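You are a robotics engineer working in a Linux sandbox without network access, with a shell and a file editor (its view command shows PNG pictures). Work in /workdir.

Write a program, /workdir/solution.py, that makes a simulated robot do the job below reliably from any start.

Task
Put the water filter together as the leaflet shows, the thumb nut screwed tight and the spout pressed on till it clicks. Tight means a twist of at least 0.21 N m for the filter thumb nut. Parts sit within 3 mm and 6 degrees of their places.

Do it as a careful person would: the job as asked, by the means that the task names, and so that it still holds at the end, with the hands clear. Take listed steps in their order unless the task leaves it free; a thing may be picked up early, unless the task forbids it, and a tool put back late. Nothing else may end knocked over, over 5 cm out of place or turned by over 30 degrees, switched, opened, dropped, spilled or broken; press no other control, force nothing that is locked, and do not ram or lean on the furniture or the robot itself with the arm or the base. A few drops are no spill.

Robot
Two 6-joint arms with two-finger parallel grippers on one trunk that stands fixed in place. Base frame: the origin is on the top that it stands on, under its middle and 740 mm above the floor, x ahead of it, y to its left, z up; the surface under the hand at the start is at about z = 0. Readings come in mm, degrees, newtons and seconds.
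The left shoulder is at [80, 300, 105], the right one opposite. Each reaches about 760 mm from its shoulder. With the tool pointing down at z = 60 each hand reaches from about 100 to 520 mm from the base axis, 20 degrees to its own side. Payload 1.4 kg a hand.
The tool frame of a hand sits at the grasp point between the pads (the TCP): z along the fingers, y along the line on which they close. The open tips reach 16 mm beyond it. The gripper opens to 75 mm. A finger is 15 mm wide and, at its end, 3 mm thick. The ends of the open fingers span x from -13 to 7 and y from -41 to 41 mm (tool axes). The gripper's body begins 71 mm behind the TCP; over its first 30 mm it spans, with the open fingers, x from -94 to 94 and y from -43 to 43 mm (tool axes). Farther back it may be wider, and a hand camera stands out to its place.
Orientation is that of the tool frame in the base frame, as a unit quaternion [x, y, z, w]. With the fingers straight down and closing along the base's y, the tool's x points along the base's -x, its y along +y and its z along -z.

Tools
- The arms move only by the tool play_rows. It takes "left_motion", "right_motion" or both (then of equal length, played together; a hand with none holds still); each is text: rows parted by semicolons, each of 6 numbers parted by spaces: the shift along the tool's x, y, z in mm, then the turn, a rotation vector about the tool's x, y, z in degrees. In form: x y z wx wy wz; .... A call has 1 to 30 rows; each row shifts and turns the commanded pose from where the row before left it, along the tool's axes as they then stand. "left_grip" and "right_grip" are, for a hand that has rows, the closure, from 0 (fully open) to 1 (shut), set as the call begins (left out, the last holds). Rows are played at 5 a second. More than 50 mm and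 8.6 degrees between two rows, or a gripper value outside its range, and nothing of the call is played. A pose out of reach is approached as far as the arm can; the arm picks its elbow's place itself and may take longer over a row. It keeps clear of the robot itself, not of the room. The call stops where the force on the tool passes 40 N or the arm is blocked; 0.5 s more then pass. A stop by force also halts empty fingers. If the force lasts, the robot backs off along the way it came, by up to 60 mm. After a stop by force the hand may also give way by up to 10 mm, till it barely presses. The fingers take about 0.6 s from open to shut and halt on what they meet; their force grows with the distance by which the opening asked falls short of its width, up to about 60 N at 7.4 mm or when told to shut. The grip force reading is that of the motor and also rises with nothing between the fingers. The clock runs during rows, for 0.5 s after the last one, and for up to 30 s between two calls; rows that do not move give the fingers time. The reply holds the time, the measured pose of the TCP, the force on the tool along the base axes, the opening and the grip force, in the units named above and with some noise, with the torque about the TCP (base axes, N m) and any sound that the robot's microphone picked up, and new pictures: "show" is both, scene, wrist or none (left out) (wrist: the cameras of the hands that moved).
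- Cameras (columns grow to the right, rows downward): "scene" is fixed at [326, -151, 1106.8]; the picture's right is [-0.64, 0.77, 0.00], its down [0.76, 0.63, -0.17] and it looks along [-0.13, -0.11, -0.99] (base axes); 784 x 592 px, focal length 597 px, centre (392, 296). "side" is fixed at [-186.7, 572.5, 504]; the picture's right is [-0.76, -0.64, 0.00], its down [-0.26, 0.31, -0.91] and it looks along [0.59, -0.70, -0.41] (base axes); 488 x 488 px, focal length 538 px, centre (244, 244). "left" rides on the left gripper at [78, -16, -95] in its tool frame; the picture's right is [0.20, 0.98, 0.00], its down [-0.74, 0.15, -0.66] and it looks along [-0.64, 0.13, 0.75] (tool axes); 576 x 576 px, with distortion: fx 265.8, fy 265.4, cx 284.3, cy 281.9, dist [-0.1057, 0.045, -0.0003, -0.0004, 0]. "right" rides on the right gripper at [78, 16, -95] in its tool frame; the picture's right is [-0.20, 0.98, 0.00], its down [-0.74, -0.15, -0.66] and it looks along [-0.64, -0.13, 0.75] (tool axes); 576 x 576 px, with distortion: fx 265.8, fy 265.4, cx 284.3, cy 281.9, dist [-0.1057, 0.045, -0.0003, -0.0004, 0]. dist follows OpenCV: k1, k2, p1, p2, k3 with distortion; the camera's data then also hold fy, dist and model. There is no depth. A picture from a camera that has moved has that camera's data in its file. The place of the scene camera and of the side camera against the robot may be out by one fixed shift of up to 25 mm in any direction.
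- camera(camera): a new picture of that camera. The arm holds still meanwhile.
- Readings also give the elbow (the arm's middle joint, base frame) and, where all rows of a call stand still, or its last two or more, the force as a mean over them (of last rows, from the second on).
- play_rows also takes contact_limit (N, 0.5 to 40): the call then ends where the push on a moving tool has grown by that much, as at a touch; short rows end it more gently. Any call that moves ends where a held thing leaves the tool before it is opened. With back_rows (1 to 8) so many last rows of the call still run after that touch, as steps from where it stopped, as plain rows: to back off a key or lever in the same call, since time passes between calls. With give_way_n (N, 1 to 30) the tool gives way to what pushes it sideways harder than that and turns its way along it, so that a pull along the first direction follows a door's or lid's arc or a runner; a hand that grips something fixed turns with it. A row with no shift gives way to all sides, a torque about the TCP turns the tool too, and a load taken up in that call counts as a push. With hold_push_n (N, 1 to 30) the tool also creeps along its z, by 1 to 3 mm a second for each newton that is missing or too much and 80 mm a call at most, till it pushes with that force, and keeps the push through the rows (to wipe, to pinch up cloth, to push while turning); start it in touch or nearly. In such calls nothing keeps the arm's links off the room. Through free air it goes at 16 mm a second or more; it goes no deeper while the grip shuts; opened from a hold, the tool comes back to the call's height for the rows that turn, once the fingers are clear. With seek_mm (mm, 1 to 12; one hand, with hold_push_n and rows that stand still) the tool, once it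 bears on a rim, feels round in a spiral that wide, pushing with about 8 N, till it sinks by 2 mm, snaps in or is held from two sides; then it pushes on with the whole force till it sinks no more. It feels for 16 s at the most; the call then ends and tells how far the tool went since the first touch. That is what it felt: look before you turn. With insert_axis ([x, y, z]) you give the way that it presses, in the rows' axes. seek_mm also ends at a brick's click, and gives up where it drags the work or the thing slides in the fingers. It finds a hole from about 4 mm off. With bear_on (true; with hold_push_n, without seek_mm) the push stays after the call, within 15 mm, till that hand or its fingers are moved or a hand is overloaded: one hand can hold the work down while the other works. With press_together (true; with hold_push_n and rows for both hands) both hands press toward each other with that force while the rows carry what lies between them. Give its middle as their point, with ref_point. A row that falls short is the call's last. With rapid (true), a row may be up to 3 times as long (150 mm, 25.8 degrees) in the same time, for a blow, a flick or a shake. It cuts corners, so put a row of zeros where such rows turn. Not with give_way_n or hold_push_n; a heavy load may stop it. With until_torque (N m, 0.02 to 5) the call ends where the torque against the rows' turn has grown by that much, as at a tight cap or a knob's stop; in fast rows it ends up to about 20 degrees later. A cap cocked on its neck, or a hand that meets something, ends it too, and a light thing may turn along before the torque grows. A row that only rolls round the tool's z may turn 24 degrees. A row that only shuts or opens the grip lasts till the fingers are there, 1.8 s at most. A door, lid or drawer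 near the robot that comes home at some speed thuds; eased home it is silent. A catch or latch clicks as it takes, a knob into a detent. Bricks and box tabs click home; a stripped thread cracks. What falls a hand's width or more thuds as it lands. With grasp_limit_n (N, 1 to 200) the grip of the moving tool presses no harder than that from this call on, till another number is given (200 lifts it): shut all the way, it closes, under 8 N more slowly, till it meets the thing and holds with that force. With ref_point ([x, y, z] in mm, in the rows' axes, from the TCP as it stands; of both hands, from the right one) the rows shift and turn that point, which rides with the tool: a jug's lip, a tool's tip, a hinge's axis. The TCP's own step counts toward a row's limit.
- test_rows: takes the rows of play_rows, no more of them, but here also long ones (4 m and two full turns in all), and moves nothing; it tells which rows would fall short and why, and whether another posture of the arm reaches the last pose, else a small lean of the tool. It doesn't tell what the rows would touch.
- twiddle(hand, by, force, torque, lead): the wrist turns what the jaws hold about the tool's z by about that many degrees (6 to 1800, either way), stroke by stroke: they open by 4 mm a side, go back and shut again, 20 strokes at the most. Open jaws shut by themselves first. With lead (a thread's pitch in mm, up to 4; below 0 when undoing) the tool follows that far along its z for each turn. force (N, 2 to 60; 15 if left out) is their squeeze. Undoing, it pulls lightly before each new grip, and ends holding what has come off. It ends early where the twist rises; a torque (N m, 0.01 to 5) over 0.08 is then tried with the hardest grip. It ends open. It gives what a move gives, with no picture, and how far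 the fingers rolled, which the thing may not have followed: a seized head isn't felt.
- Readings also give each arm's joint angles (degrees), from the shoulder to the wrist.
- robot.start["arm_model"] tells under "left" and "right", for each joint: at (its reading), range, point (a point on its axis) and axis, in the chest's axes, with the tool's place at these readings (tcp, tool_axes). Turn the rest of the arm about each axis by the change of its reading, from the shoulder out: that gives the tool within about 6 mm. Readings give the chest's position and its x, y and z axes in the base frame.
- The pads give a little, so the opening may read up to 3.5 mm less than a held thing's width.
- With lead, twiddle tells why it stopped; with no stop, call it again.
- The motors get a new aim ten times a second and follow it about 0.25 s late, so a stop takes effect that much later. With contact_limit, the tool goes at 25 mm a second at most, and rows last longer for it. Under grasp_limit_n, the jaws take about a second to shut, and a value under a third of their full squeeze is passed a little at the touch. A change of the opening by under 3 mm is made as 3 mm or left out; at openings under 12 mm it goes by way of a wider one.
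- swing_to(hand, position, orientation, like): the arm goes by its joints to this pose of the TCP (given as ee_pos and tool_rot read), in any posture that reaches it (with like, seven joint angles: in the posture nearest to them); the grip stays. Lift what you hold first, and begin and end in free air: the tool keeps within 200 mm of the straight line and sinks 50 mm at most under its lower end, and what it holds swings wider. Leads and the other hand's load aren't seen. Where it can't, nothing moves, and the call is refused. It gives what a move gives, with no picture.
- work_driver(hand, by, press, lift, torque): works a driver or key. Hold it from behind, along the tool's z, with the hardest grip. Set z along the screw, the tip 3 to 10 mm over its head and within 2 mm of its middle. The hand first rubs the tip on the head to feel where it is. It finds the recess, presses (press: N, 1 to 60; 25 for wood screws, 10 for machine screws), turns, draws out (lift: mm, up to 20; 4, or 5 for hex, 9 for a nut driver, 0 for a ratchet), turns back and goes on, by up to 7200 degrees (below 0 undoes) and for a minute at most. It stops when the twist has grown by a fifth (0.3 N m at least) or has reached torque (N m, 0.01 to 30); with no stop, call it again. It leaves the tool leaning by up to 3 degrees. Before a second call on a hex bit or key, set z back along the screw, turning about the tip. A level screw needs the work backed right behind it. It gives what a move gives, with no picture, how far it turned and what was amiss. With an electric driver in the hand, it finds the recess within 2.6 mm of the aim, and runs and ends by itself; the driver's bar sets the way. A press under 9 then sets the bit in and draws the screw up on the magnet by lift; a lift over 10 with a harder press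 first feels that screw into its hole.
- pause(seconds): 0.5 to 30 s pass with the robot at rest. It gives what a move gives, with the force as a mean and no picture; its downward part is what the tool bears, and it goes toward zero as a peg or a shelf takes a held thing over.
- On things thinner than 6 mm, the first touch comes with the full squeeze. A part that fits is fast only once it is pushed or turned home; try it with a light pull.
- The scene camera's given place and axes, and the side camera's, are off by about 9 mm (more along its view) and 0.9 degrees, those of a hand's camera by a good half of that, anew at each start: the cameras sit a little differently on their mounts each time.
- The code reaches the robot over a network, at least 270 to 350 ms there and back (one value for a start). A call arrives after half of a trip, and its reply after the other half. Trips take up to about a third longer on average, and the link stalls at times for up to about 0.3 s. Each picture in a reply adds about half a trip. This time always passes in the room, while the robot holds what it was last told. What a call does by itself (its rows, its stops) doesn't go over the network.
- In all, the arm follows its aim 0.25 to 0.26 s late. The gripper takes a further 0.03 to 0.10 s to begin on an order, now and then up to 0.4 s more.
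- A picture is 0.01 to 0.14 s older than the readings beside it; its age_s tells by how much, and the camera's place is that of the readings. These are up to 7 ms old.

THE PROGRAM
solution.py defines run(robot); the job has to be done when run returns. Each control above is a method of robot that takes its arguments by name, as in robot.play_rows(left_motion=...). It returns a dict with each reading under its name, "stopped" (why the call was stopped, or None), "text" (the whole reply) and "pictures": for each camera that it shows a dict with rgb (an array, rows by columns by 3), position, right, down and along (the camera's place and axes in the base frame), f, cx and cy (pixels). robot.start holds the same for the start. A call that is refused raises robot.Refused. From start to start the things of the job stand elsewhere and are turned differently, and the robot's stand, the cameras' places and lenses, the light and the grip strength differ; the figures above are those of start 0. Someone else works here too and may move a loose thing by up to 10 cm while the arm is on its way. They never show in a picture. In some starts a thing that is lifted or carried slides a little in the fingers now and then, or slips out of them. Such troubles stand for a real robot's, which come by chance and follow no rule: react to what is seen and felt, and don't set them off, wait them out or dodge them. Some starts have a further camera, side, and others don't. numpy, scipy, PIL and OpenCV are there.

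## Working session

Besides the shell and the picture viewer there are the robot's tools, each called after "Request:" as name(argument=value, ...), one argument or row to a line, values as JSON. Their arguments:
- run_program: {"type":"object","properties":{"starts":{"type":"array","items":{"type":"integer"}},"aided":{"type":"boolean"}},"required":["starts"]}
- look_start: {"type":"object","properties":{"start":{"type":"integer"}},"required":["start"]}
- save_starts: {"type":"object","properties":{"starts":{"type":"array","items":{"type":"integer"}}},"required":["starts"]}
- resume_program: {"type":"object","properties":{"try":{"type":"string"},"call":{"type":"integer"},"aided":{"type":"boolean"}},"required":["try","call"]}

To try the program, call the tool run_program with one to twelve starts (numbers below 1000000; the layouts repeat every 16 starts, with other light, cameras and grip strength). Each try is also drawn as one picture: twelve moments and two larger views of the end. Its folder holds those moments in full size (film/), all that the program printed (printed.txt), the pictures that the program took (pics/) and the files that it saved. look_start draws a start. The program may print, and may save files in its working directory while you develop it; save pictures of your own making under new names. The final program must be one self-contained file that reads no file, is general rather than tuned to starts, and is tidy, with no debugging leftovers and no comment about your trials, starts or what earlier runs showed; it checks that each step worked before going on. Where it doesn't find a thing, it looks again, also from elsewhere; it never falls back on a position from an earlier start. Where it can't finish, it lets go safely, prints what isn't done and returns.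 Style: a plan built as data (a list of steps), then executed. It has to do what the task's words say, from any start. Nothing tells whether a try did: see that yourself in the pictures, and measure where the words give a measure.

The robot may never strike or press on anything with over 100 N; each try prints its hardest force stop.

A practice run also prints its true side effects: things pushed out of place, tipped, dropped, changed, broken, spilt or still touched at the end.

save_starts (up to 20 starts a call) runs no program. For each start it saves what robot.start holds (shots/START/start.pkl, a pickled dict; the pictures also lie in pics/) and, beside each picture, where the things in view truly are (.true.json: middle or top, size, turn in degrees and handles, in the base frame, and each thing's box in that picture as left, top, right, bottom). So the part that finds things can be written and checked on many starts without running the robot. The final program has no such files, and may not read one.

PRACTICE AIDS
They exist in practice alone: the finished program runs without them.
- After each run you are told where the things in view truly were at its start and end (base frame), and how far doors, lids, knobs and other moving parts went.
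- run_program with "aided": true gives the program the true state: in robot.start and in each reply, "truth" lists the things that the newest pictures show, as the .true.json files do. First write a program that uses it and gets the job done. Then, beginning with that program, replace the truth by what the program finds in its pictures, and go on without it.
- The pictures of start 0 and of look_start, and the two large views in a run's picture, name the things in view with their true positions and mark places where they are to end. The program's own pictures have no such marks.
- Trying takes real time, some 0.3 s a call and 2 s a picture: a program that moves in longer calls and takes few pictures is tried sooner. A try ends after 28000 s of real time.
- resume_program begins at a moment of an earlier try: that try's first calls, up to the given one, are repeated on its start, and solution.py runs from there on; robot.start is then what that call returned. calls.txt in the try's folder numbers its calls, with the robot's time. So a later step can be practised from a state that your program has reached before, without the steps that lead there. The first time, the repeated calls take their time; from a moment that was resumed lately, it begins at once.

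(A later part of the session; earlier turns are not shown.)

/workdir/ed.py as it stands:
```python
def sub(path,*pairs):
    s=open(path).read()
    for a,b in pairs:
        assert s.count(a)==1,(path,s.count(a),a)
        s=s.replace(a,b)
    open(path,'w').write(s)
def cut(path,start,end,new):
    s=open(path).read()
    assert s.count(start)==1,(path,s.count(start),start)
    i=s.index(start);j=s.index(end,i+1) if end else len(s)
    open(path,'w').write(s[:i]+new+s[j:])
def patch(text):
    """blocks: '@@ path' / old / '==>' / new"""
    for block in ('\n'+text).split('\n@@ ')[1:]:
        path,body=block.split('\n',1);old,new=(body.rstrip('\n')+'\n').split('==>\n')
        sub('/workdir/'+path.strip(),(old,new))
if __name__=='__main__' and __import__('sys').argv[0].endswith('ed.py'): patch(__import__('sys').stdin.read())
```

View /workdir/runs/051_start85/film.png

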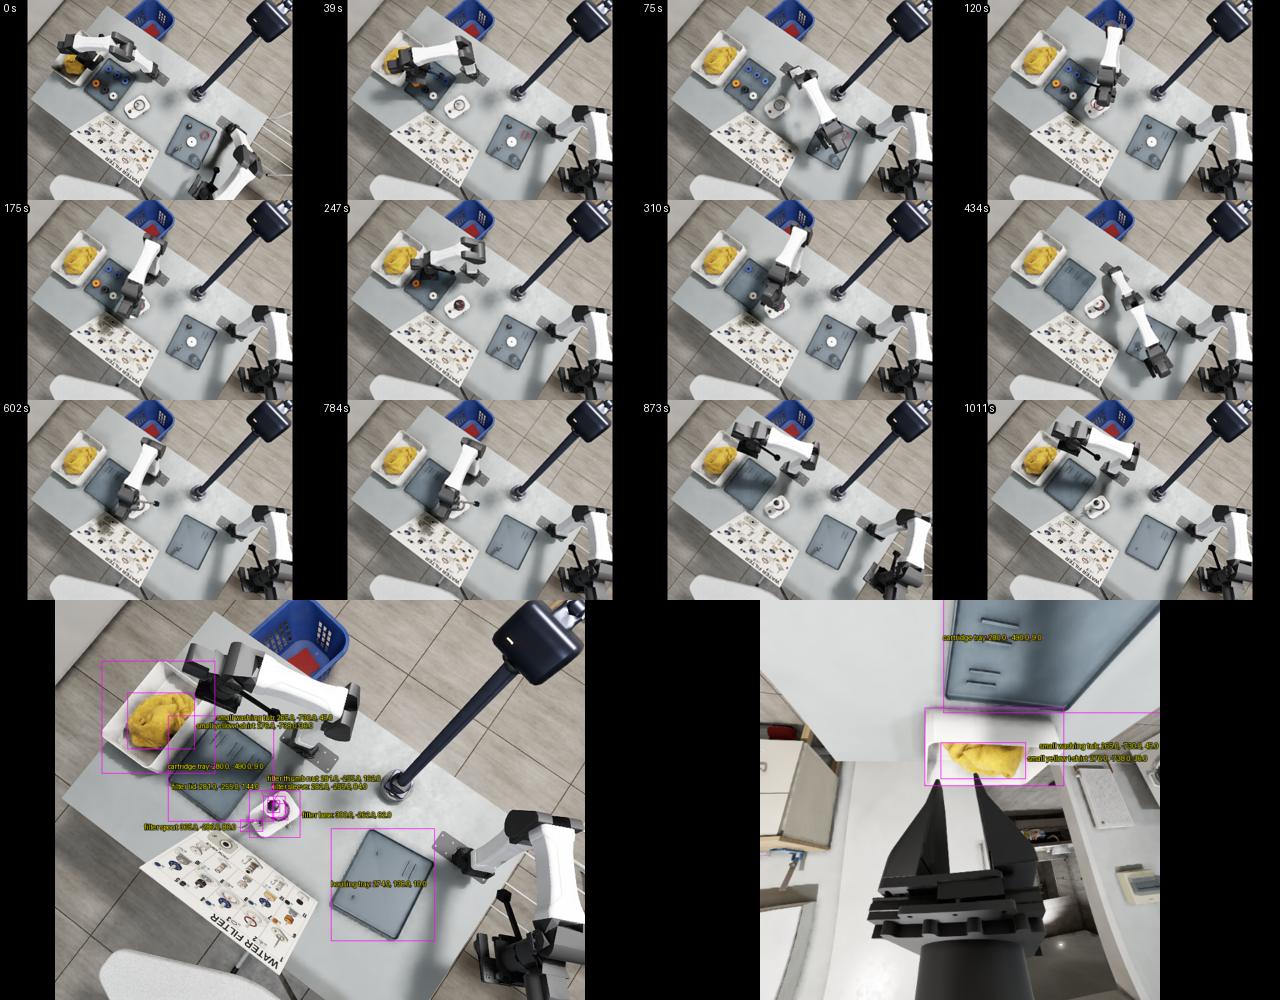

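Request:
run_program(
  starts=[96,97,99,120,121,122,123,124,125,126,127,128],
)

```text
start 96: the program ran to its end; ended at 1024 s after 402 calls; force stops 0; side effects: none; picture: runs/052_start96/film.png
truly, at the start (base frame, mm): filter base middle [348.0, -243.0, 82.0], turned -57.0 degrees; seal ring middle [220.0, 124.0, 15.0], turned -89.0 degrees; strainer disc middle [260.0, -472.0, 17.0], turned -90.0 degrees; carbon cartridge middle [380.0, -540.0, 21.0], turned -90.0 degrees; strainer disc middle [260.0, -540.0, 17.0], turned -90.0 degrees; resin cartridge middle [380.0, -608.0, 21.0], turned -90.0 degrees; strainer disc middle [260.0, -608.0, 17.0], turned -90.0 degrees; mineral cartridge middle [380.0, -472.0, 21.0], turned -90.0 degrees; filter sleeve middle [380.0, 127.0, 64.0], turned -89.0 degrees; filter lid middle [296.0, 70.0, 14.0], turned -89.0 degrees; filter thumb nut middle [222.0, 14.0, 16.0], turned -89.0 degrees; filter spout middle [360.0, 12.0, 66.0], turned -179.0 degrees; cartridge tray middle [330.0, -540.0, 9.0], turned -90.0 degrees; small washing tub middle [315.0, -780.0, 45.0], turned -90.0 degrees; small yellow t-shirt middle [326.0, -788.0, 36.0], its own corners (two of the hem, then the upper outer ends) [[301.0, -836.0, 5.0], [309.0, -768.0, 5.0], [294.0, -704.0, 5.0], [367.0, -833.0, 5.0]], the middle of its top edge [344.0, -728.0, 40.0], 19% lying open; housing tray middle [296.0, 70.0, 10.0], turned -89.0 degrees
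truly, at the end (base frame, mm): filter base middle [347.0, -243.0, 82.0], turned -58.0 degrees; seal ring middle [337.0, -225.0, 24.0], turned -143.0 degrees; strainer disc middle [337.0, -227.0, 26.0], turned -33.0 degrees; carbon cartridge middle [337.0, -226.0, 44.0], turned -37.0 degrees; strainer disc middle [336.0, -226.0, 62.0], turned -26.0 degrees; resin cartridge middle [336.0, -226.0, 81.0], turned -28.0 degrees; strainer disc middle [336.0, -226.0, 99.0], turned -16.0 degrees; mineral cartridge middle [336.0, -226.0, 118.0], turned -47.0 degrees; filter sleeve middle [337.0, -226.0, 84.0], turned -135.0 degrees; filter lid middle [337.0, -226.0, 144.0], turned -126.0 degrees; filter thumb nut middle [337.0, -226.0, 162.0], turned 157.0 degrees; filter spout middle [385.0, -301.0, 86.0], turned -57.0 degrees; cartridge tray middle [333.0, -539.0, 9.0], turned -90.0 degrees; orange flannel middle [30.0, 652.0, 234.0], its own corners [[26.0, 789.0, 144.0], [20.0, 525.0, 144.0], [31.0, 525.0, 149.0], [39.0, 782.0, 149.0]], 8% lying open; housing tray middle [296.0, 71.0, 10.0], turned -89.0 degrees; small washing tub middle [315.0, -780.0, 45.0], turned -90.0 degrees
The thumb nut is tight: 0.34 N m.
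DONE t 1024

start 97: the program ran to its end; ended at 1036 s after 409 calls; force stops 0; side effects: none; picture: runs/052_start97/film.png
truly, at the start (base frame, mm): filter base middle [333.0, -204.0, 82.0], turned 96.0 degrees; seal ring middle [234.0, 175.0, 15.0], turned -82.0 degrees; strainer disc middle [260.0, -422.0, 17.0], turned -90.0 degrees; carbon cartridge middle [380.0, -490.0, 21.0], turned -90.0 degrees; strainer disc middle [260.0, -490.0, 17.0], turned -90.0 degrees; resin cartridge middle [380.0, -558.0, 21.0], turned -90.0 degrees; strainer disc middle [260.0, -558.0, 17.0], turned -90.0 degrees; mineral cartridge middle [380.0, -422.0, 21.0], turned -90.0 degrees; filter sleeve middle [392.0, 197.0, 64.0], turned -82.0 degrees; filter lid middle [315.0, 131.0, 14.0], turned -82.0 degrees; filter thumb nut middle [249.0, 66.0, 16.0], turned -82.0 degrees; filter spout middle [385.0, 80.0, 66.0], turned -172.0 degrees; small washing tub middle [315.0, -730.0, 45.0], turned -90.0 degrees; small yellow t-shirt middle [326.0, -738.0, 36.0], its own corners (two of the hem, then the upper outer ends) [[301.0, -786.0, 5.0], [309.0, -718.0, 5.0], [294.0, -654.0, 5.0], [367.0, -783.0, 5.0]], the middle of its top edge [344.0, -678.0, 40.0], 19% lying open; housing tray middle [315.0, 131.0, 10.0], turned -82.0 degrees; cartridge tray middle [330.0, -490.0, 9.0], turned -90.0 degrees
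truly, at the end (base frame, mm): filter base middle [333.0, -204.0, 82.0], turned 96.0 degrees; seal ring middle [335.0, -223.0, 24.0], turned -137.0 degrees; strainer disc middle [335.0, -224.0, 26.0], turned -43.0 degrees; carbon cartridge middle [336.0, -224.0, 44.0], turned -42.0 degrees; strainer disc middle [336.0, -224.0, 62.0], turned -30.0 degrees; resin cartridge middle [336.0, -224.0, 81.0], turned -48.0 degrees; strainer disc middle [335.0, -224.0, 99.0], turned -23.0 degrees; mineral cartridge middle [335.0, -224.0, 118.0], turned -55.0 degrees; filter sleeve middle [336.0, -223.0, 84.0], turned -132.0 degrees; filter lid middle [335.0, -224.0, 144.0], turned -127.0 degrees; filter thumb nut middle [335.0, -224.0, 162.0], turned 170.0 degrees; filter spout middle [327.0, -135.0, 86.0], turned 95.0 degrees; cartridge tray middle [330.0, -490.0, 9.0], turned -90.0 degrees; housing tray middle [315.0, 131.0, 10.0], turned -82.0 degrees; small washing tub middle [315.0, -730.0, 45.0], turned -90.0 degrees; small yellow t-shirt middle [326.0, -738.0, 36.0], its own corners (two of the hem, then the upper outer ends) [[301.0, -786.0, 5.0], [309.0, -718.0, 5.0], [294.0, -654.0, 5.0], [367.0, -783.0, 5.0]], the middle of its top edge [344.0, -678.0, 40.0], 19% lying open
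fit the resin cartridge: the resin cartridge does not show where it was
The thumb nut is tight: 0.35 N m.
DONE t 1036

start 99: the program ran to its end; ended at 1039 s after 391 calls; force stops 0; side effects: none; picture: runs/052_start99/film.png
truly, at the start (base frame, mm): filter base middle [326.0, 80.0, 82.0], turned 178.0 degrees; seal ring middle [206.0, 420.0, 15.0], turned -76.0 degrees; strainer disc middle [260.0, -172.0, 17.0], turned -90.0 degrees; carbon cartridge middle [380.0, -240.0, 21.0], turned -90.0 degrees; strainer disc middle [260.0, -240.0, 17.0], turned -90.0 degrees; resin cartridge middle [380.0, -308.0, 21.0], turned -90.0 degrees; strainer disc middle [260.0, -308.0, 17.0], turned -90.0 degrees; mineral cartridge middle [380.0, -172.0, 21.0], turned -90.0 degrees; filter sleeve middle [361.0, 457.0, 64.0], turned -76.0 degrees; filter lid middle [291.0, 384.0, 14.0], turned -76.0 degrees; filter thumb nut middle [231.0, 313.0, 16.0], turned -76.0 degrees; filter spout middle [366.0, 340.0, 66.0], turned -166.0 degrees; cartridge tray middle [330.0, -240.0, 9.0], turned -90.0 degrees; housing tray middle [291.0, 384.0, 10.0], turned -76.0 degrees; filter leaflet middle [569.0, 158.0, 133.0], turned -90.0 degrees; small yellow t-shirt middle [326.0, -488.0, 36.0], its own corners (two of the hem, then the upper outer ends) [[301.0, -536.0, 5.0], [309.0, -468.0, 5.0], [294.0, -404.0, 5.0], [367.0, -533.0, 5.0]], the middle of its top edge [344.0, -428.0, 40.0], 19% lying open
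truly, at the end (base frame, mm): filter base middle [328.0, 83.0, 82.0], turned 175.0 degrees; seal ring middle [348.0, 80.0, 24.0], turned -77.0 degrees; strainer disc middle [348.0, 81.0, 26.0], turned -63.0 degrees; carbon cartridge middle [348.0, 81.0, 44.0], turned -58.0 degrees; strainer disc middle [348.0, 81.0, 62.0], turned -58.0 degrees; resin cartridge middle [347.0, 81.0, 81.0], turned -39.0 degrees; strainer disc middle [348.0, 81.0, 99.0], turned 0.0 degrees; mineral cartridge middle [348.0, 81.0, 118.0], turned -74.0 degrees; filter sleeve middle [348.0, 80.0, 84.0], turned -145.0 degrees; filter lid middle [348.0, 81.0, 144.0], turned -106.0 degrees; filter thumb nut middle [348.0, 81.0, 162.0], turned 148.0 degrees; filter spout middle [259.0, 88.0, 86.0], turned 176.0 degrees; housing tray middle [292.0, 384.0, 10.0], turned -76.0 degrees; small yellow t-shirt middle [326.0, -488.0, 36.0], its own corners (two of the hem, then the upper outer ends) [[301.0, -536.0, 5.0], [309.0, -468.0, 5.0], [294.0, -404.0, 5.0], [367.0, -533.0, 5.0]], the middle of its top edge [344.0, -428.0, 40.0], 19% lying open; small washing tub middle [315.0, -480.0, 45.0], turned -90.0 degrees; cartridge tray middle [330.0, -240.0, 9.0], turned -90.0 degrees
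The thumb nut is tight: 0.32 N m.
DONE t 1039

start 120: the program ran to its end; ended at 1027 s after 395 calls; force stops 0; side effects: none; picture: runs/052_start120/film.png
truly, at the start (base frame, mm): filter base middle [356.0, -237.0, 82.0], turned -90.0 degrees; seal ring middle [247.0, 138.0, 15.0], turned -95.0 degrees; strainer disc middle [260.0, -472.0, 17.0], turned -90.0 degrees; carbon cartridge middle [380.0, -540.0, 21.0], turned -90.0 degrees; strainer disc middle [260.0, -540.0, 17.0], turned -90.0 degrees; resin cartridge middle [380.0, -608.0, 21.0], turned -90.0 degrees; strainer disc middle [260.0, -608.0, 17.0], turned -90.0 degrees; mineral cartridge middle [380.0, -472.0, 21.0], turned -90.0 degrees; filter sleeve middle [406.0, 125.0, 64.0], turned -95.0 degrees; filter lid middle [317.0, 77.0, 14.0], turned -95.0 degrees; filter thumb nut middle [238.0, 28.0, 16.0], turned -95.0 degrees; filter spout middle [374.0, 12.0, 66.0], turned 175.0 degrees; cartridge tray middle [330.0, -540.0, 9.0], turned -90.0 degrees; small washing tub middle [315.0, -780.0, 45.0], turned -90.0 degrees; small yellow t-shirt middle [326.0, -788.0, 36.0], its own corners (two of the hem, then the upper outer ends) [[301.0, -836.0, 5.0], [309.0, -768.0, 5.0], [294.0, -704.0, 5.0], [367.0, -833.0, 5.0]], the middle of its top edge [344.0, -728.0, 40.0], 19% lying open; housing tray middle [317.0, 77.0, 10.0], turned -95.0 degrees
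truly, at the end (base frame, mm): filter base middle [355.0, -237.0, 82.0], turned -90.0 degrees; seal ring middle [356.0, -216.0, 24.0], turned -143.0 degrees; strainer disc middle [355.0, -218.0, 26.0], turned -30.0 degrees; carbon cartridge middle [355.0, -217.0, 44.0], turned -32.0 degrees; strainer disc middle [355.0, -217.0, 62.0], turned -31.0 degrees; resin cartridge middle [355.0, -217.0, 81.0], turned -30.0 degrees; strainer disc middle [355.0, -217.0, 99.0], turned -13.0 degrees; mineral cartridge middle [355.0, -217.0, 118.0], turned -50.0 degrees; filter sleeve middle [356.0, -217.0, 84.0], turned -133.0 degrees; filter lid middle [356.0, -216.0, 144.0], turned -148.0 degrees; filter thumb nut middle [355.0, -217.0, 162.0], turned 160.0 degrees; filter spout middle [354.0, -306.0, 86.0], turned -91.0 degrees; cartridge tray middle [330.0, -540.0, 9.0], turned -90.0 degrees; housing tray middle [317.0, 77.0, 10.0], turned -95.0 degrees; small washing tub middle [315.0, -780.0, 45.0], turned -90.0 degrees; small yellow t-shirt middle [326.0, -788.0, 36.0], its own corners (two of the hem, then the upper outer ends) [[301.0, -836.0, 5.0], [309.0, -768.0, 5.0], [294.0, -704.0, 5.0], [367.0, -833.0, 5.0]], the middle of its top edge [344.0, -728.0, 40.0], 19% lying open
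screw the thumb nut tight: the nut is not between the fingers
The thumb nut is tight: 0.34 N m.
DONE t 1027

start 121: the program ran to its end; ended at 1038 s after 398 calls; force stops 0; side effects: none; picture: runs/052_start121/film.png
truly, at the start (base frame, mm): filter base middle [305.0, -233.0, 82.0], turned 83.0 degrees; seal ring middle [158.0, 142.0, 15.0], turned -82.0 degrees; strainer disc middle [210.0, -422.0, 17.0], turned -90.0 degrees; carbon cartridge middle [330.0, -490.0, 21.0], turned -90.0 degrees; strainer disc middle [210.0, -490.0, 17.0], turned -90.0 degrees; resin cartridge middle [330.0, -558.0, 21.0], turned -90.0 degrees; strainer disc middle [210.0, -558.0, 17.0], turned -90.0 degrees; mineral cartridge middle [330.0, -422.0, 21.0], turned -90.0 degrees; filter sleeve middle [316.0, 166.0, 64.0], turned -82.0 degrees; filter lid middle [240.0, 99.0, 14.0], turned -82.0 degrees; filter thumb nut middle [174.0, 34.0, 16.0], turned -82.0 degrees; filter spout middle [311.0, 49.0, 66.0], turned -172.0 degrees; cartridge tray middle [280.0, -490.0, 9.0], turned -90.0 degrees; small washing tub middle [265.0, -730.0, 45.0], turned -90.0 degrees; small yellow t-shirt middle [276.0, -738.0, 36.0], its own corners (two of the hem, then the upper outer ends) [[251.0, -786.0, 5.0], [259.0, -718.0, 5.0], [244.0, -654.0, 5.0], [317.0, -783.0, 5.0]], the middle of its top edge [294.0, -678.0, 40.0], 19% lying open; housing tray middle [240.0, 99.0, 10.0], turned -82.0 degrees
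truly, at the end (base frame, mm): filter base middle [305.0, -233.0, 82.0], turned 82.0 degrees; seal ring middle [303.0, -252.0, 24.0], turned -158.0 degrees; strainer disc middle [302.0, -253.0, 26.0], turned -3.0 degrees; carbon cartridge middle [302.0, -253.0, 44.0], turned -44.0 degrees; strainer disc middle [302.0, -253.0, 62.0], turned -27.0 degrees; resin cartridge middle [302.0, -252.0, 81.0], turned -34.0 degrees; strainer disc middle [302.0, -253.0, 99.0], turned -16.0 degrees; mineral cartridge middle [302.0, -253.0, 118.0], turned -60.0 degrees; filter sleeve middle [303.0, -253.0, 84.0], turned -137.0 degrees; filter lid middle [302.0, -253.0, 144.0], turned -139.0 degrees; filter thumb nut middle [302.0, -253.0, 162.0], turned 165.0 degrees; filter spout middle [314.0, -164.0, 86.0], turned 82.0 degrees; cartridge tray middle [282.0, -489.0, 9.0], turned -90.0 degrees; small washing tub middle [265.0, -730.0, 45.0], turned -90.0 degrees; small yellow t-shirt middle [276.0, -738.0, 36.0], its own corners (two of the hem, then the upper outer ends) [[251.0, -786.0, 5.0], [259.0, -718.0, 5.0], [244.0, -654.0, 5.0], [317.0, -783.0, 5.0]], the middle of its top edge [294.0, -678.0, 40.0], 19% lying open; housing tray middle [240.0, 99.0, 10.0], turned -82.0 degrees
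The thumb nut is tight: 0.31 N m.
DONE t 1038

start 122: the program ran to its end; ended at 1005 s after 373 calls; force stops 0; side effects: none; picture: runs/052_start122/film.png
truly, at the start (base frame, mm): filter base middle [277.0, -211.0, 82.0], turned -43.0 degrees; seal ring middle [195.0, 160.0, 15.0], turned -93.0 degrees; strainer disc middle [210.0, -422.0, 17.0], turned -90.0 degrees; carbon cartridge middle [330.0, -490.0, 21.0], turned -90.0 degrees; strainer disc middle [210.0, -490.0, 17.0], turned -90.0 degrees; resin cartridge middle [330.0, -558.0, 21.0], turned -90.0 degrees; strainer disc middle [210.0, -558.0, 17.0], turned -90.0 degrees; mineral cartridge middle [330.0, -422.0, 21.0], turned -90.0 degrees; filter sleeve middle [355.0, 152.0, 64.0], turned -93.0 degrees; filter lid middle [267.0, 101.0, 14.0], turned -93.0 degrees; filter thumb nut middle [190.0, 50.0, 16.0], turned -93.0 degrees; filter spout middle [327.0, 38.0, 66.0], turned 177.0 degrees; cartridge tray middle [280.0, -490.0, 9.0], turned -90.0 degrees; housing tray middle [267.0, 101.0, 10.0], turned -93.0 degrees; small washing tub middle [265.0, -730.0, 45.0], turned -90.0 degrees; small yellow t-shirt middle [276.0, -738.0, 36.0], its own corners (two of the hem, then the upper outer ends) [[251.0, -786.0, 5.0], [259.0, -718.0, 5.0], [244.0, -654.0, 5.0], [317.0, -783.0, 5.0]], the middle of its top edge [294.0, -678.0, 40.0], 19% lying open
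truly, at the end (base frame, mm): filter base middle [276.0, -211.0, 82.0], turned -43.0 degrees; seal ring middle [262.0, -196.0, 24.0], turned -140.0 degrees; strainer disc middle [262.0, -198.0, 26.0], turned -2.0 degrees; carbon cartridge middle [262.0, -197.0, 44.0], turned -25.0 degrees; strainer disc middle [262.0, -197.0, 62.0], turned -12.0 degrees; resin cartridge middle [262.0, -197.0, 81.0], turned -20.0 degrees; strainer disc middle [261.0, -197.0, 99.0], turned -5.0 degrees; mineral cartridge middle [261.0, -197.0, 118.0], turned -40.0 degrees; filter sleeve middle [262.0, -197.0, 84.0], turned -125.0 degrees; filter lid middle [262.0, -197.0, 144.0], turned -134.0 degrees; filter thumb nut middle [262.0, -197.0, 162.0], turned 160.0 degrees; filter spout middle [327.0, -258.0, 86.0], turned -41.0 degrees; cartridge tray middle [280.0, -490.0, 9.0], turned -90.0 degrees; small washing tub middle [265.0, -730.0, 45.0], turned -90.0 degrees; small yellow t-shirt middle [276.0, -738.0, 36.0], its own corners (two of the hem, then the upper outer ends) [[251.0, -786.0, 5.0], [259.0, -718.0, 5.0], [244.0, -654.0, 5.0], [317.0, -783.0, 5.0]], the middle of its top edge [294.0, -678.0, 40.0], 19% lying open; housing tray middle [267.0, 101.0, 10.0], turned -93.0 degrees
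The thumb nut is tight: 0.34 N m.
DONE t 1005

start 123: the program ran to its end; ended at 1068 s after 403 calls; force stops 0; side effects: none; picture: runs/052_start123/film.png
truly, at the start (base frame, mm): filter base middle [382.0, -215.0, 82.0], turned 82.0 degrees; seal ring middle [217.0, 241.0, 15.0], turned -101.0 degrees; strainer disc middle [260.0, -372.0, 17.0], turned -90.0 degrees; carbon cartridge middle [380.0, -440.0, 21.0], turned -90.0 degrees; strainer disc middle [260.0, -440.0, 17.0], turned -90.0 degrees; resin cartridge middle [380.0, -508.0, 21.0], turned -90.0 degrees; strainer disc middle [260.0, -508.0, 17.0], turned -90.0 degrees; mineral cartridge middle [380.0, -372.0, 21.0], turned -90.0 degrees; filter sleeve middle [374.0, 211.0, 64.0], turned -101.0 degrees; filter lid middle [280.0, 173.0, 14.0], turned -101.0 degrees; filter thumb nut middle [196.0, 133.0, 16.0], turned -101.0 degrees; filter spout middle [330.0, 102.0, 66.0], turned 169.0 degrees; housing tray middle [280.0, 173.0, 10.0], turned -101.0 degrees; cartridge tray middle [330.0, -440.0, 9.0], turned -90.0 degrees; filter leaflet middle [597.0, -111.0, 133.0], turned -90.0 degrees; small washing tub middle [315.0, -680.0, 45.0], turned -90.0 degrees
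truly, at the end (base frame, mm): filter base middle [382.0, -215.0, 82.0], turned 82.0 degrees; seal ring middle [378.0, -235.0, 24.0], turned -168.0 degrees; strainer disc middle [379.0, -235.0, 26.0], turned -49.0 degrees; carbon cartridge middle [379.0, -235.0, 44.0], turned -55.0 degrees; strainer disc middle [378.0, -235.0, 62.0], turned -42.0 degrees; resin cartridge middle [378.0, -235.0, 81.0], turned -39.0 degrees; strainer disc middle [378.0, -235.0, 99.0], turned -32.0 degrees; mineral cartridge middle [378.0, -235.0, 118.0], turned -64.0 degrees; filter sleeve middle [379.0, -234.0, 84.0], turned 178.0 degrees; filter lid middle [379.0, -234.0, 144.0], turned -158.0 degrees; filter thumb nut middle [379.0, -235.0, 162.0], turned 146.0 degrees; filter spout middle [392.0, -147.0, 86.0], turned 81.0 degrees; cartridge tray middle [330.0, -439.0, 9.0], turned -90.0 degrees; housing tray middle [280.0, 174.0, 10.0], turned -101.0 degrees; small washing tub middle [315.0, -680.0, 45.0], turned -90.0 degrees; small yellow t-shirt middle [326.0, -688.0, 36.0], its own corners (two of the hem, then the upper outer ends) [[301.0, -736.0, 5.0], [309.0, -668.0, 5.0], [294.0, -604.0, 5.0], [367.0, -733.0, 5.0]], the middle of its top edge [344.0, -628.0, 40.0], 19% lying open
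fit the resin cartridge: the resin cartridge does not show where it was
fit the sleeve: something keeps the fingers from the sleeve
The thumb nut is tight: 0.29 N m.
DONE t 1068

start 124: the program ran to its end; ended at 961 s after 373 calls; force stops 0; side effects: none; picture: runs/052_start124/film.png
truly, at the start (base frame, mm): filter base middle [321.0, -191.0, 82.0], turned 136.0 degrees; seal ring middle [191.0, 172.0, 15.0], turned -103.0 degrees; strainer disc middle [210.0, -422.0, 17.0], turned -90.0 degrees; carbon cartridge middle [330.0, -490.0, 21.0], turned -90.0 degrees; strainer disc middle [210.0, -490.0, 17.0], turned -90.0 degrees; resin cartridge middle [330.0, -558.0, 21.0], turned -90.0 degrees; strainer disc middle [210.0, -558.0, 17.0], turned -90.0 degrees; mineral cartridge middle [330.0, -422.0, 21.0], turned -90.0 degrees; filter sleeve middle [347.0, 135.0, 64.0], turned -103.0 degrees; filter lid middle [251.0, 101.0, 14.0], turned -103.0 degrees; filter thumb nut middle [166.0, 65.0, 16.0], turned -103.0 degrees; filter spout middle [298.0, 28.0, 66.0], turned 167.0 degrees; small washing tub middle [259.0, -734.0, 45.0], turned -89.0 degrees; small yellow t-shirt middle [271.0, -741.0, 35.0], its own corners (two of the hem, then the upper outer ends) [[246.0, -791.0, 5.0], [253.0, -721.0, 5.0], [238.0, -655.0, 5.0], [312.0, -786.0, 5.0]], the middle of its top edge [289.0, -680.0, 37.0], 20% lying open; cartridge tray middle [280.0, -490.0, 9.0], turned -90.0 degrees; housing tray middle [251.0, 101.0, 10.0], turned -103.0 degrees
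truly, at the end (base frame, mm): filter base middle [321.0, -191.0, 82.0], turned 135.0 degrees; seal ring middle [335.0, -204.0, 24.0], turned -159.0 degrees; strainer disc middle [335.0, -205.0, 26.0], turned -7.0 degrees; carbon cartridge middle [335.0, -204.0, 44.0], turned -37.0 degrees; strainer disc middle [335.0, -205.0, 62.0], turned -18.0 degrees; resin cartridge middle [336.0, -205.0, 81.0], turned -27.0 degrees; strainer disc middle [336.0, -205.0, 99.0], turned -8.0 degrees; mineral cartridge middle [335.0, -205.0, 118.0], turned -45.0 degrees; filter sleeve middle [336.0, -205.0, 84.0], turned -145.0 degrees; filter lid middle [336.0, -204.0, 144.0], turned -149.0 degrees; filter thumb nut middle [335.0, -205.0, 162.0], turned 141.0 degrees; filter spout middle [271.0, -142.0, 86.0], turned 136.0 degrees; cartridge tray middle [281.0, -490.0, 9.0], turned -90.0 degrees; small washing tub middle [259.0, -734.0, 45.0], turned -89.0 degrees; small yellow t-shirt middle [271.0, -741.0, 35.0], its own corners (two of the hem, then the upper outer ends) [[246.0, -791.0, 5.0], [253.0, -721.0, 5.0], [238.0, -655.0, 5.0], [312.0, -786.0, 5.0]], the middle of its top edge [289.0, -680.0, 37.0], 20% lying open; housing tray middle [251.0, 101.0, 10.0], turned -103.0 degrees
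The thumb nut is tight: 0.32 N m.
DONE t 961

start 125: the program ran to its end; ended at 992 s after 373 calls; force stops 0; side effects: none; picture: runs/052_start125/film.png
truly, at the start (base frame, mm): filter base middle [321.0, -220.0, 82.0], turned -171.0 degrees; seal ring middle [217.0, 210.0, 15.0], turned -98.0 degrees; strainer disc middle [260.0, -372.0, 17.0], turned -90.0 degrees; carbon cartridge middle [380.0, -440.0, 21.0], turned -90.0 degrees; strainer disc middle [260.0, -440.0, 17.0], turned -90.0 degrees; resin cartridge middle [380.0, -508.0, 21.0], turned -90.0 degrees; strainer disc middle [260.0, -508.0, 17.0], turned -90.0 degrees; mineral cartridge middle [380.0, -372.0, 21.0], turned -90.0 degrees; filter sleeve middle [375.0, 188.0, 64.0], turned -98.0 degrees; filter lid middle [283.0, 145.0, 14.0], turned -98.0 degrees; filter thumb nut middle [201.0, 101.0, 16.0], turned -98.0 degrees; filter spout middle [337.0, 77.0, 66.0], turned 172.0 degrees; cartridge tray middle [330.0, -440.0, 9.0], turned -90.0 degrees; housing tray middle [283.0, 145.0, 10.0], turned -98.0 degrees; filter leaflet middle [588.0, -161.0, 133.0], turned -92.0 degrees; divider tray middle [258.0, -390.0, -201.0], turned -90.0 degrees
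truly, at the end (base frame, mm): filter base middle [322.0, -219.0, 82.0], turned -171.0 degrees; seal ring middle [342.0, -216.0, 24.0], turned -159.0 degrees; strainer disc middle [342.0, -216.0, 26.0], turned -43.0 degrees; carbon cartridge middle [341.0, -216.0, 44.0], turned -46.0 degrees; strainer disc middle [341.0, -216.0, 62.0], turned -36.0 degrees; resin cartridge middle [341.0, -216.0, 81.0], turned -38.0 degrees; strainer disc middle [342.0, -216.0, 99.0], turned -25.0 degrees; mineral cartridge middle [342.0, -216.0, 118.0], turned -58.0 degrees; filter sleeve middle [342.0, -216.0, 84.0], turned -144.0 degrees; filter lid middle [342.0, -216.0, 144.0], turned -152.0 degrees; filter thumb nut middle [341.0, -216.0, 162.0], turned 150.0 degrees; filter spout middle [253.0, -230.0, 86.0], turned -172.0 degrees; cartridge tray middle [330.0, -439.0, 9.0], turned -90.0 degrees; small washing tub middle [315.0, -680.0, 45.0], turned -90.0 degrees; small yellow t-shirt middle [326.0, -688.0, 36.0], its own corners (two of the hem, then the upper outer ends) [[301.0, -736.0, 5.0], [309.0, -668.0, 5.0], [294.0, -604.0, 5.0], [367.0, -733.0, 5.0]], the middle of its top edge [344.0, -628.0, 40.0], 19% lying open; housing tray middle [283.0, 145.0, 10.0], turned -98.0 degrees
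find the parts: a tray does not show from close by
The thumb nut is tight: 0.34 N m.
DONE t 992

start 126: the program ran to its end; ended at 1053 s after 390 calls; force stops 0; side effects: none; picture: runs/052_start126/film.png
truly, at the start (base frame, mm): filter base middle [286.0, -193.0, 82.0], turned -2.0 degrees; seal ring middle [154.0, 161.0, 15.0], turned -95.0 degrees; strainer disc middle [210.0, -422.0, 17.0], turned -90.0 degrees; carbon cartridge middle [330.0, -490.0, 21.0], turned -90.0 degrees; strainer disc middle [210.0, -490.0, 17.0], turned -90.0 degrees; resin cartridge middle [330.0, -558.0, 21.0], turned -90.0 degrees; strainer disc middle [210.0, -558.0, 17.0], turned -90.0 degrees; mineral cartridge middle [330.0, -422.0, 21.0], turned -90.0 degrees; filter sleeve middle [313.0, 148.0, 64.0], turned -95.0 degrees; filter lid middle [224.0, 100.0, 14.0], turned -95.0 degrees; filter thumb nut middle [144.0, 52.0, 16.0], turned -95.0 degrees; filter spout middle [281.0, 35.0, 66.0], turned 175.0 degrees; cartridge tray middle [280.0, -490.0, 9.0], turned -90.0 degrees; small washing tub middle [265.0, -730.0, 45.0], turned -90.0 degrees; small yellow t-shirt middle [276.0, -738.0, 36.0], its own corners (two of the hem, then the upper outer ends) [[251.0, -786.0, 5.0], [259.0, -718.0, 5.0], [244.0, -654.0, 5.0], [317.0, -783.0, 5.0]], the middle of its top edge [294.0, -678.0, 40.0], 19% lying open; housing tray middle [224.0, 100.0, 10.0], turned -95.0 degrees
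truly, at the end (base frame, mm): filter base middle [285.0, -193.0, 82.0], turned -1.0 degrees; seal ring middle [266.0, -193.0, 24.0], turned -158.0 degrees; strainer disc middle [265.0, -193.0, 26.0], turned -3.0 degrees; carbon cartridge middle [265.0, -194.0, 44.0], turned -24.0 degrees; resin cartridge middle [266.0, -193.0, 81.0], turned -18.0 degrees; mineral cartridge middle [266.0, -193.0, 118.0], turned -39.0 degrees; filter sleeve middle [266.0, -192.0, 84.0], turned -131.0 degrees; filter lid middle [266.0, -193.0, 144.0], turned -139.0 degrees; filter thumb nut middle [265.0, -193.0, 162.0], turned 159.0 degrees; filter spout middle [355.0, -195.0, 86.0], turned -2.0 degrees; cartridge tray middle [281.0, -489.0, 9.0], turned -90.0 degrees; small washing tub middle [265.0, -730.0, 45.0], turned -90.0 degrees; small yellow t-shirt middle [276.0, -738.0, 36.0], its own corners (two of the hem, then the upper outer ends) [[251.0, -786.0, 5.0], [259.0, -718.0, 5.0], [244.0, -654.0, 5.0], [317.0, -783.0, 5.0]], the middle of its top edge [294.0, -678.0, 40.0], 19% lying open; housing tray middle [224.0, 100.0, 10.0], turned -95.0 degrees
The thumb nut is tight: 0.33 N m.
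DONE t 1053

start 127: the program ran to its end; ended at 1121 s after 416 calls; force stops 0; side effects: none; picture: runs/052_start127/film.png
truly, at the start (base frame, mm): filter base middle [356.0, 71.0, 82.0], turned 15.0 degrees; seal ring middle [191.0, 411.0, 15.0], turned -90.0 degrees; strainer disc middle [260.0, -172.0, 17.0], turned -90.0 degrees; carbon cartridge middle [380.0, -240.0, 21.0], turned -90.0 degrees; strainer disc middle [260.0, -240.0, 17.0], turned -90.0 degrees; resin cartridge middle [380.0, -308.0, 21.0], turned -90.0 degrees; strainer disc middle [260.0, -308.0, 17.0], turned -90.0 degrees; mineral cartridge middle [380.0, -172.0, 21.0], turned -90.0 degrees; filter sleeve middle [351.0, 411.0, 64.0], turned -90.0 degrees; filter lid middle [267.0, 356.0, 14.0], turned -90.0 degrees; filter thumb nut middle [192.0, 301.0, 16.0], turned -90.0 degrees; filter spout middle [329.0, 296.0, 66.0], turned -180.0 degrees; cartridge tray middle [330.0, -240.0, 9.0], turned -90.0 degrees; housing tray middle [267.0, 356.0, 10.0], turned -90.0 degrees; small yellow t-shirt middle [326.0, -488.0, 36.0], its own corners (two of the hem, then the upper outer ends) [[301.0, -536.0, 5.0], [309.0, -468.0, 5.0], [294.0, -404.0, 5.0], [367.0, -533.0, 5.0]], the middle of its top edge [344.0, -428.0, 40.0], 19% lying open; small washing tub middle [315.0, -480.0, 45.0], turned -90.0 degrees
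truly, at the end (base frame, mm): filter base middle [328.0, 13.0, 82.0], turned 15.0 degrees; seal ring middle [308.0, 7.0, 24.0], turned -147.0 degrees; strainer disc middle [308.0, 8.0, 26.0], turned -71.0 degrees; carbon cartridge middle [308.0, 8.0, 44.0], turned -50.0 degrees; strainer disc middle [308.0, 7.0, 62.0], turned -69.0 degrees; resin cartridge middle [308.0, 7.0, 81.0], turned -33.0 degrees; strainer disc middle [308.0, 7.0, 99.0], turned 6.0 degrees; mineral cartridge middle [308.0, 7.0, 118.0], turned -55.0 degrees; filter sleeve middle [308.0, 6.0, 84.0], turned -165.0 degrees; filter lid middle [309.0, 7.0, 144.0], turned -172.0 degrees; filter thumb nut middle [308.0, 7.0, 162.0], turned 127.0 degrees; filter spout middle [394.0, 32.0, 86.0], turned 17.0 degrees; housing tray middle [267.0, 356.0, 10.0], turned -90.0 degrees; small yellow t-shirt middle [326.0, -488.0, 36.0], its own corners (two of the hem, then the upper outer ends) [[301.0, -536.0, 5.0], [309.0, -468.0, 5.0], [294.0, -404.0, 5.0], [367.0, -533.0, 5.0]], the middle of its top edge [344.0, -428.0, 40.0], 19% lying open; small washing tub middle [315.0, -480.0, 45.0], turned -90.0 degrees; cartridge tray middle [330.0, -240.0, 9.0], turned -90.0 degrees
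The thumb nut is tight: 0.32 N m.
DONE t 1120

start 128: the program ran to its end; ended at 1007 s after 390 calls; force stops 0; side effects: none; picture: runs/052_start128/film.png
truly, at the start (base frame, mm): filter base middle [348.0, -243.0, 82.0], turned -57.0 degrees; seal ring middle [220.0, 124.0, 15.0], turned -89.0 degrees; strainer disc middle [260.0, -472.0, 17.0], turned -90.0 degrees; carbon cartridge middle [380.0, -540.0, 21.0], turned -90.0 degrees; strainer disc middle [260.0, -540.0, 17.0], turned -90.0 degrees; resin cartridge middle [380.0, -608.0, 21.0], turned -90.0 degrees; strainer disc middle [260.0, -608.0, 17.0], turned -90.0 degrees; mineral cartridge middle [380.0, -472.0, 21.0], turned -90.0 degrees; filter sleeve middle [380.0, 127.0, 64.0], turned -89.0 degrees; filter lid middle [296.0, 70.0, 14.0], turned -89.0 degrees; filter thumb nut middle [222.0, 14.0, 16.0], turned -89.0 degrees; filter spout middle [360.0, 12.0, 66.0], turned -179.0 degrees; cartridge tray middle [330.0, -540.0, 9.0], turned -90.0 degrees; small washing tub middle [315.0, -780.0, 45.0], turned -90.0 degrees; small yellow t-shirt middle [326.0, -788.0, 36.0], its own corners (two of the hem, then the upper outer ends) [[301.0, -836.0, 5.0], [309.0, -768.0, 5.0], [294.0, -704.0, 5.0], [367.0, -833.0, 5.0]], the middle of its top edge [344.0, -728.0, 40.0], 19% lying open; housing tray middle [296.0, 70.0, 10.0], turned -89.0 degrees
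truly, at the end (base frame, mm): filter base middle [347.0, -243.0, 82.0], turned -58.0 degrees; seal ring middle [336.0, -226.0, 24.0], turned -142.0 degrees; strainer disc middle [336.0, -226.0, 26.0], turned -34.0 degrees; carbon cartridge middle [337.0, -226.0, 44.0], turned -35.0 degrees; strainer disc middle [337.0, -226.0, 62.0], turned -27.0 degrees; resin cartridge middle [337.0, -226.0, 81.0], turned -30.0 degrees; strainer disc middle [336.0, -226.0, 99.0], turned -16.0 degrees; mineral cartridge middle [336.0, -226.0, 118.0], turned -47.0 degrees; filter sleeve middle [337.0, -227.0, 84.0], turned -131.0 degrees; filter lid middle [337.0, -226.0, 144.0], turned -134.0 degrees; filter thumb nut middle [337.0, -226.0, 162.0], turned 172.0 degrees; filter spout middle [384.0, -302.0, 86.0], turned -57.0 degrees; cartridge tray middle [332.0, -539.0, 9.0], turned -90.0 degrees; housing tray middle [296.0, 70.0, 10.0], turned -89.0 degrees; small washing tub middle [315.0, -780.0, 45.0], turned -90.0 degrees; small yellow t-shirt middle [326.0, -788.0, 36.0], its own corners (two of the hem, then the upper outer ends) [[301.0, -836.0, 5.0], [309.0, -768.0, 5.0], [294.0, -704.0, 5.0], [367.0, -833.0, 5.0]], the middle of its top edge [344.0, -728.0, 40.0], 19% lying open
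The thumb nut is tight: 0.29 N m.
DONE t 1007
```

```bash
cd /workdir && diff -r src old/src_ctx12b && echo same; echo "--120"; grep -B6 -A6 "not between" runs/052_start120/log.txt | cut -c1-160; echo "--123"; grep -B5 -A6 "keeps the fingers" runs/052_start123/log.txt | cut -c1-160; echo "--128"; sed -n '/== step 12/,/== step 13/p' runs/052_start128/log.txt | grep -E "wind|nut" | cut -c1-130 | tail -14
```

```text
same
--120
   look 95 c309 r g0.03 jump [ 0.1 -0.1 -0.1 -0.  -0.  -0. ] ba9 li9 ri8 mi8 DI6 re9 di8 ca6 di10 nu9 sl5 sp8
   nut True [  0.2   0.5 153. ] miss 2.8 base [ 355.5 -218.4] -90.3
saved p11 at call 310
== step 12 screw the thumb nut tight call 310 t 814 cpu 47
   look 96 c312 r g0.02 jump [-0.1 -0.4 -0.3 -0.1  0.1 -0.1] ba9 li8 ri7 mi9 DI4 re9 di8 CA6 di9 nu9 sl5 sp8
   nut True [  0.2   0.4 153. ] miss 8.1 base [ 355.3 -218.4] -90.2
screw the thumb nut tight: the nut is not between the fingers
   look 97 c317 r g0.04 jump [-0.5  0.  -0.5 -0.   0.2  0. ] ba9 li8 ri8 DI5 re8 di6 CA4 di8 nu7 sl7 sp8
   look 98 c319 r g0.03 jump [ 0.1  0.2  0.2  0.  -0.1  0. ] ba9 li8 ri7 mi9 DI5 re9 di8 CA5 di10 nu9 sl5 sp9
   at [-0.7  0.8 -0.7  0.3 -0.7 -8.9]
   look 99 c321 r g0.05 jump [-0.   0.  -0.2 -0.   0.   0. ] ba8 li9 ri7 mi8 DI5 re9 di7 CA5 di9 nu9 sl6 sp9
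   nut True [  0.2   0.4 153. ] miss 1.1 base [ 355.6 -218.3] -90.4
   wind 60 T 0.10 F [0.2 0.8 7.6] gap 30.7 off [ -0.2   0.4 162.7]
--123
== step 8 fit the sleeve call 171 t 451 cpu 30
   choose sleeve [-16.6 -16.6 -16.6 -16.6 -16.4   7.2 -16.4   6.2]
   look 59 c173 r g0.02 jump [ 0.5 -0.3 -0.3 -0.  -0.  -0.1] sl7
   look 60 c175 r g0.01 jump [ 0.4 -0.2 -0.   0.  -0.  -0.1] tr9 sl6
   at [-2.3 -5.  -8.8 -3.   2.8 -0.5]
fit the sleeve: something keeps the fingers from the sleeve
   choose sleeve [-16.6 -16.6 -16.6 -16.6 -16.5   6.5 -16.5   5.7]
   look 61 c183 r g0.01 jump [-0.3 -0.2 -0.4 -0.1 -0.   0. ] tr9 sl5
   look 62 c185 r g0.01 jump [ 0.3 -0.1  0.  -0.  -0.1 -0. ] tr10 sl6
   at [-0.  -0.7  1.4  1.7 -0.3  0.1]
   gap 54.8
   look 63 c190 r g0.01 jump [ 0.1 -0.2 -0.3 -0.   0.  -0. ] tr8 sl7
--128
== step 12 screw the thumb nut tight call 314 t 816 cpu 48
   nut True [  0.3  -0.2 152.7] miss 1.4 base [ 344.5 -227.5] -57.8
   wind 60 T 0.17 F [ 4.4 -0.3 13.6] gap 30.7 off [  0.5  -0.1 164.5]
   wind 36 T 0.26 F [ 2.4 -2.  12. ] gap 30.7 off [  1.   -0.2 164.2]
   wind 24 T 0.31 F [ 2.8 -1.3 13.9] gap 30.7 off [  0.8  -0.2 164.3]
   wind 12 T 0.34 F [ 3.5 -1.7 13.5] gap 30.7 off [  0.7  -0.1 164.3]
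   wind 0 T 0.38 F [-1.7 -2.6 15.8] gap 31.0 off [  0.6  -0.2 163.5]
   wind 1 T 0.12 F [-4.1 -0.7  0. ] gap 31.0 off [  0.4  -0.1 164.6]
The thumb nut is tight: 0.29 N m.
```

```bash
cd /workdir; python3 mkfinal.py && python3 lint.py; wc solution.py; sed -n 1,30p solution.py; grep -n -E "note|open\(|pickle|truth|DBG|start [0-9]|trial" solution.py
```

```text
LONG         """Degrees to the nearest joint stop, or less where the wrist's axes line up or the arm nears the trunk or itself."""
2110 lines; longest 125
undefined set()
[(120, 33), (130, 0), (135, 0), (140, 0)]
  2109  12934 108828 solution.py
"""Put the water filter together: stack its parts on the rod, screw the thumb nut tight, press the spout on.

Things are found by laying models of their edges onto the pictures. One joint estimate holds their
places together with the errors of the arms and cameras, so that each look at a part and its pin
corrects the hand as well. PLAN, at the end, lists the steps; each checks its own result.
"""

from contextlib import suppress
from copy import copy
from functools import cache, partial
from itertools import product

import cv2
import numpy as np
from scipy.linalg import block_diag
from scipy.spatial.transform import Rotation

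# ---------------------------------------------------------------- geometry

EX, EY, EZ = np.eye(3)
TOOL_DOWN = np.diag([-1.0, 1.0, -1.0])


def turn(axis, degrees):
    return cv2.Rodrigues(np.asarray(axis, float) * np.radians(degrees))[0]


def rotvec(matrix):
    return Rotation.from_matrix(matrix).as_rotvec(degrees=True)
```

```bash
cd /workdir && python3 ed.py <<'EOF'
@@ src/g_cell.py
        """Degrees to the nearest joint stop, or less where the wrist's axes line up or the arm nears the trunk or itself."""
==>
        """Degrees to the nearest joint stop; less where the wrist's axes line up, or near the trunk or the arm."""
EOF
python3 mkfinal.py && python3 lint.py && cp solution.py old/final_c.py && cp -r src old/src_ctx12c && grep -n "#" solution.py | grep -v -E "# --" | head; tail -50 solution.py
```

```text
2110 lines; longest 124
undefined set()
[(120, 32), (130, 0), (135, 0), (140, 0)]
        self.cell.rise(self.arm)
        self.withdraw()


# ---------------------------------------------------------------- the plan

PLAN = [
    ("find the parts", Job.survey, ()),
    ("fit the seal ring", Job.thread, ("ring", 22.0)),
    ("fit the first strainer disc", Job.thread, ("disc", 22.0)),
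    ("fit the carbon cartridge", Job.thread, ("carbon cartridge", 29.0)),
    ("fit the second strainer disc", Job.thread, ("disc", 59.0)),
    ("fit the resin cartridge", Job.thread, ("resin cartridge", 66.0)),
    ("fit the third strainer disc", Job.thread, ("disc", 96.0)),
    ("fit the mineral cartridge", Job.thread, ("mineral cartridge", 103.0)),
    ("fit the sleeve", Job.thread, ("sleeve", 26.0)),
    ("fit the lid", Job.thread, ("lid", 136.0)),
    ("set the thumb nut on the rod", Job.thread, ("nut", NUT_START)),
    ("run the thumb nut down", Job.run_down, ()),
    ("screw the thumb nut tight", Job.tighten, ()),
    ("set the spout on its nipple", Job.thread, ("spout", SPOUT_SEAT + 1.0)),
    ("press the spout on", Job.press_spout, ()),
    ("take the hands clear", Job.withdraw, ()),
]
ATTEMPTS = 10


def carry_out(job, label, action, arguments):
    """Do one step, starting it anew after a mishap."""
    for attempt in range(ATTEMPTS):
        try:
            if attempt:
                job.regroup()
            return action(job, *arguments)
        except Mishap as mishap:
            print("%s: %s" % (label, mishap))
    raise Trouble("it went wrong %d times" % ATTEMPTS)


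def run(robot):
    job = Job(Cell(robot))
    for done, step in enumerate(PLAN):
        try:
            carry_out(job, *step)
        except (Trouble, robot.Refused) as trouble:
            print("Stopped: %s. Not done: %s." % (trouble, "; ".join(label for label, _, _ in PLAN[done:])))
            with suppress(Trouble, robot.Refused):
                job.leave_off()
            return
    print("The water filter is assembled.")
```

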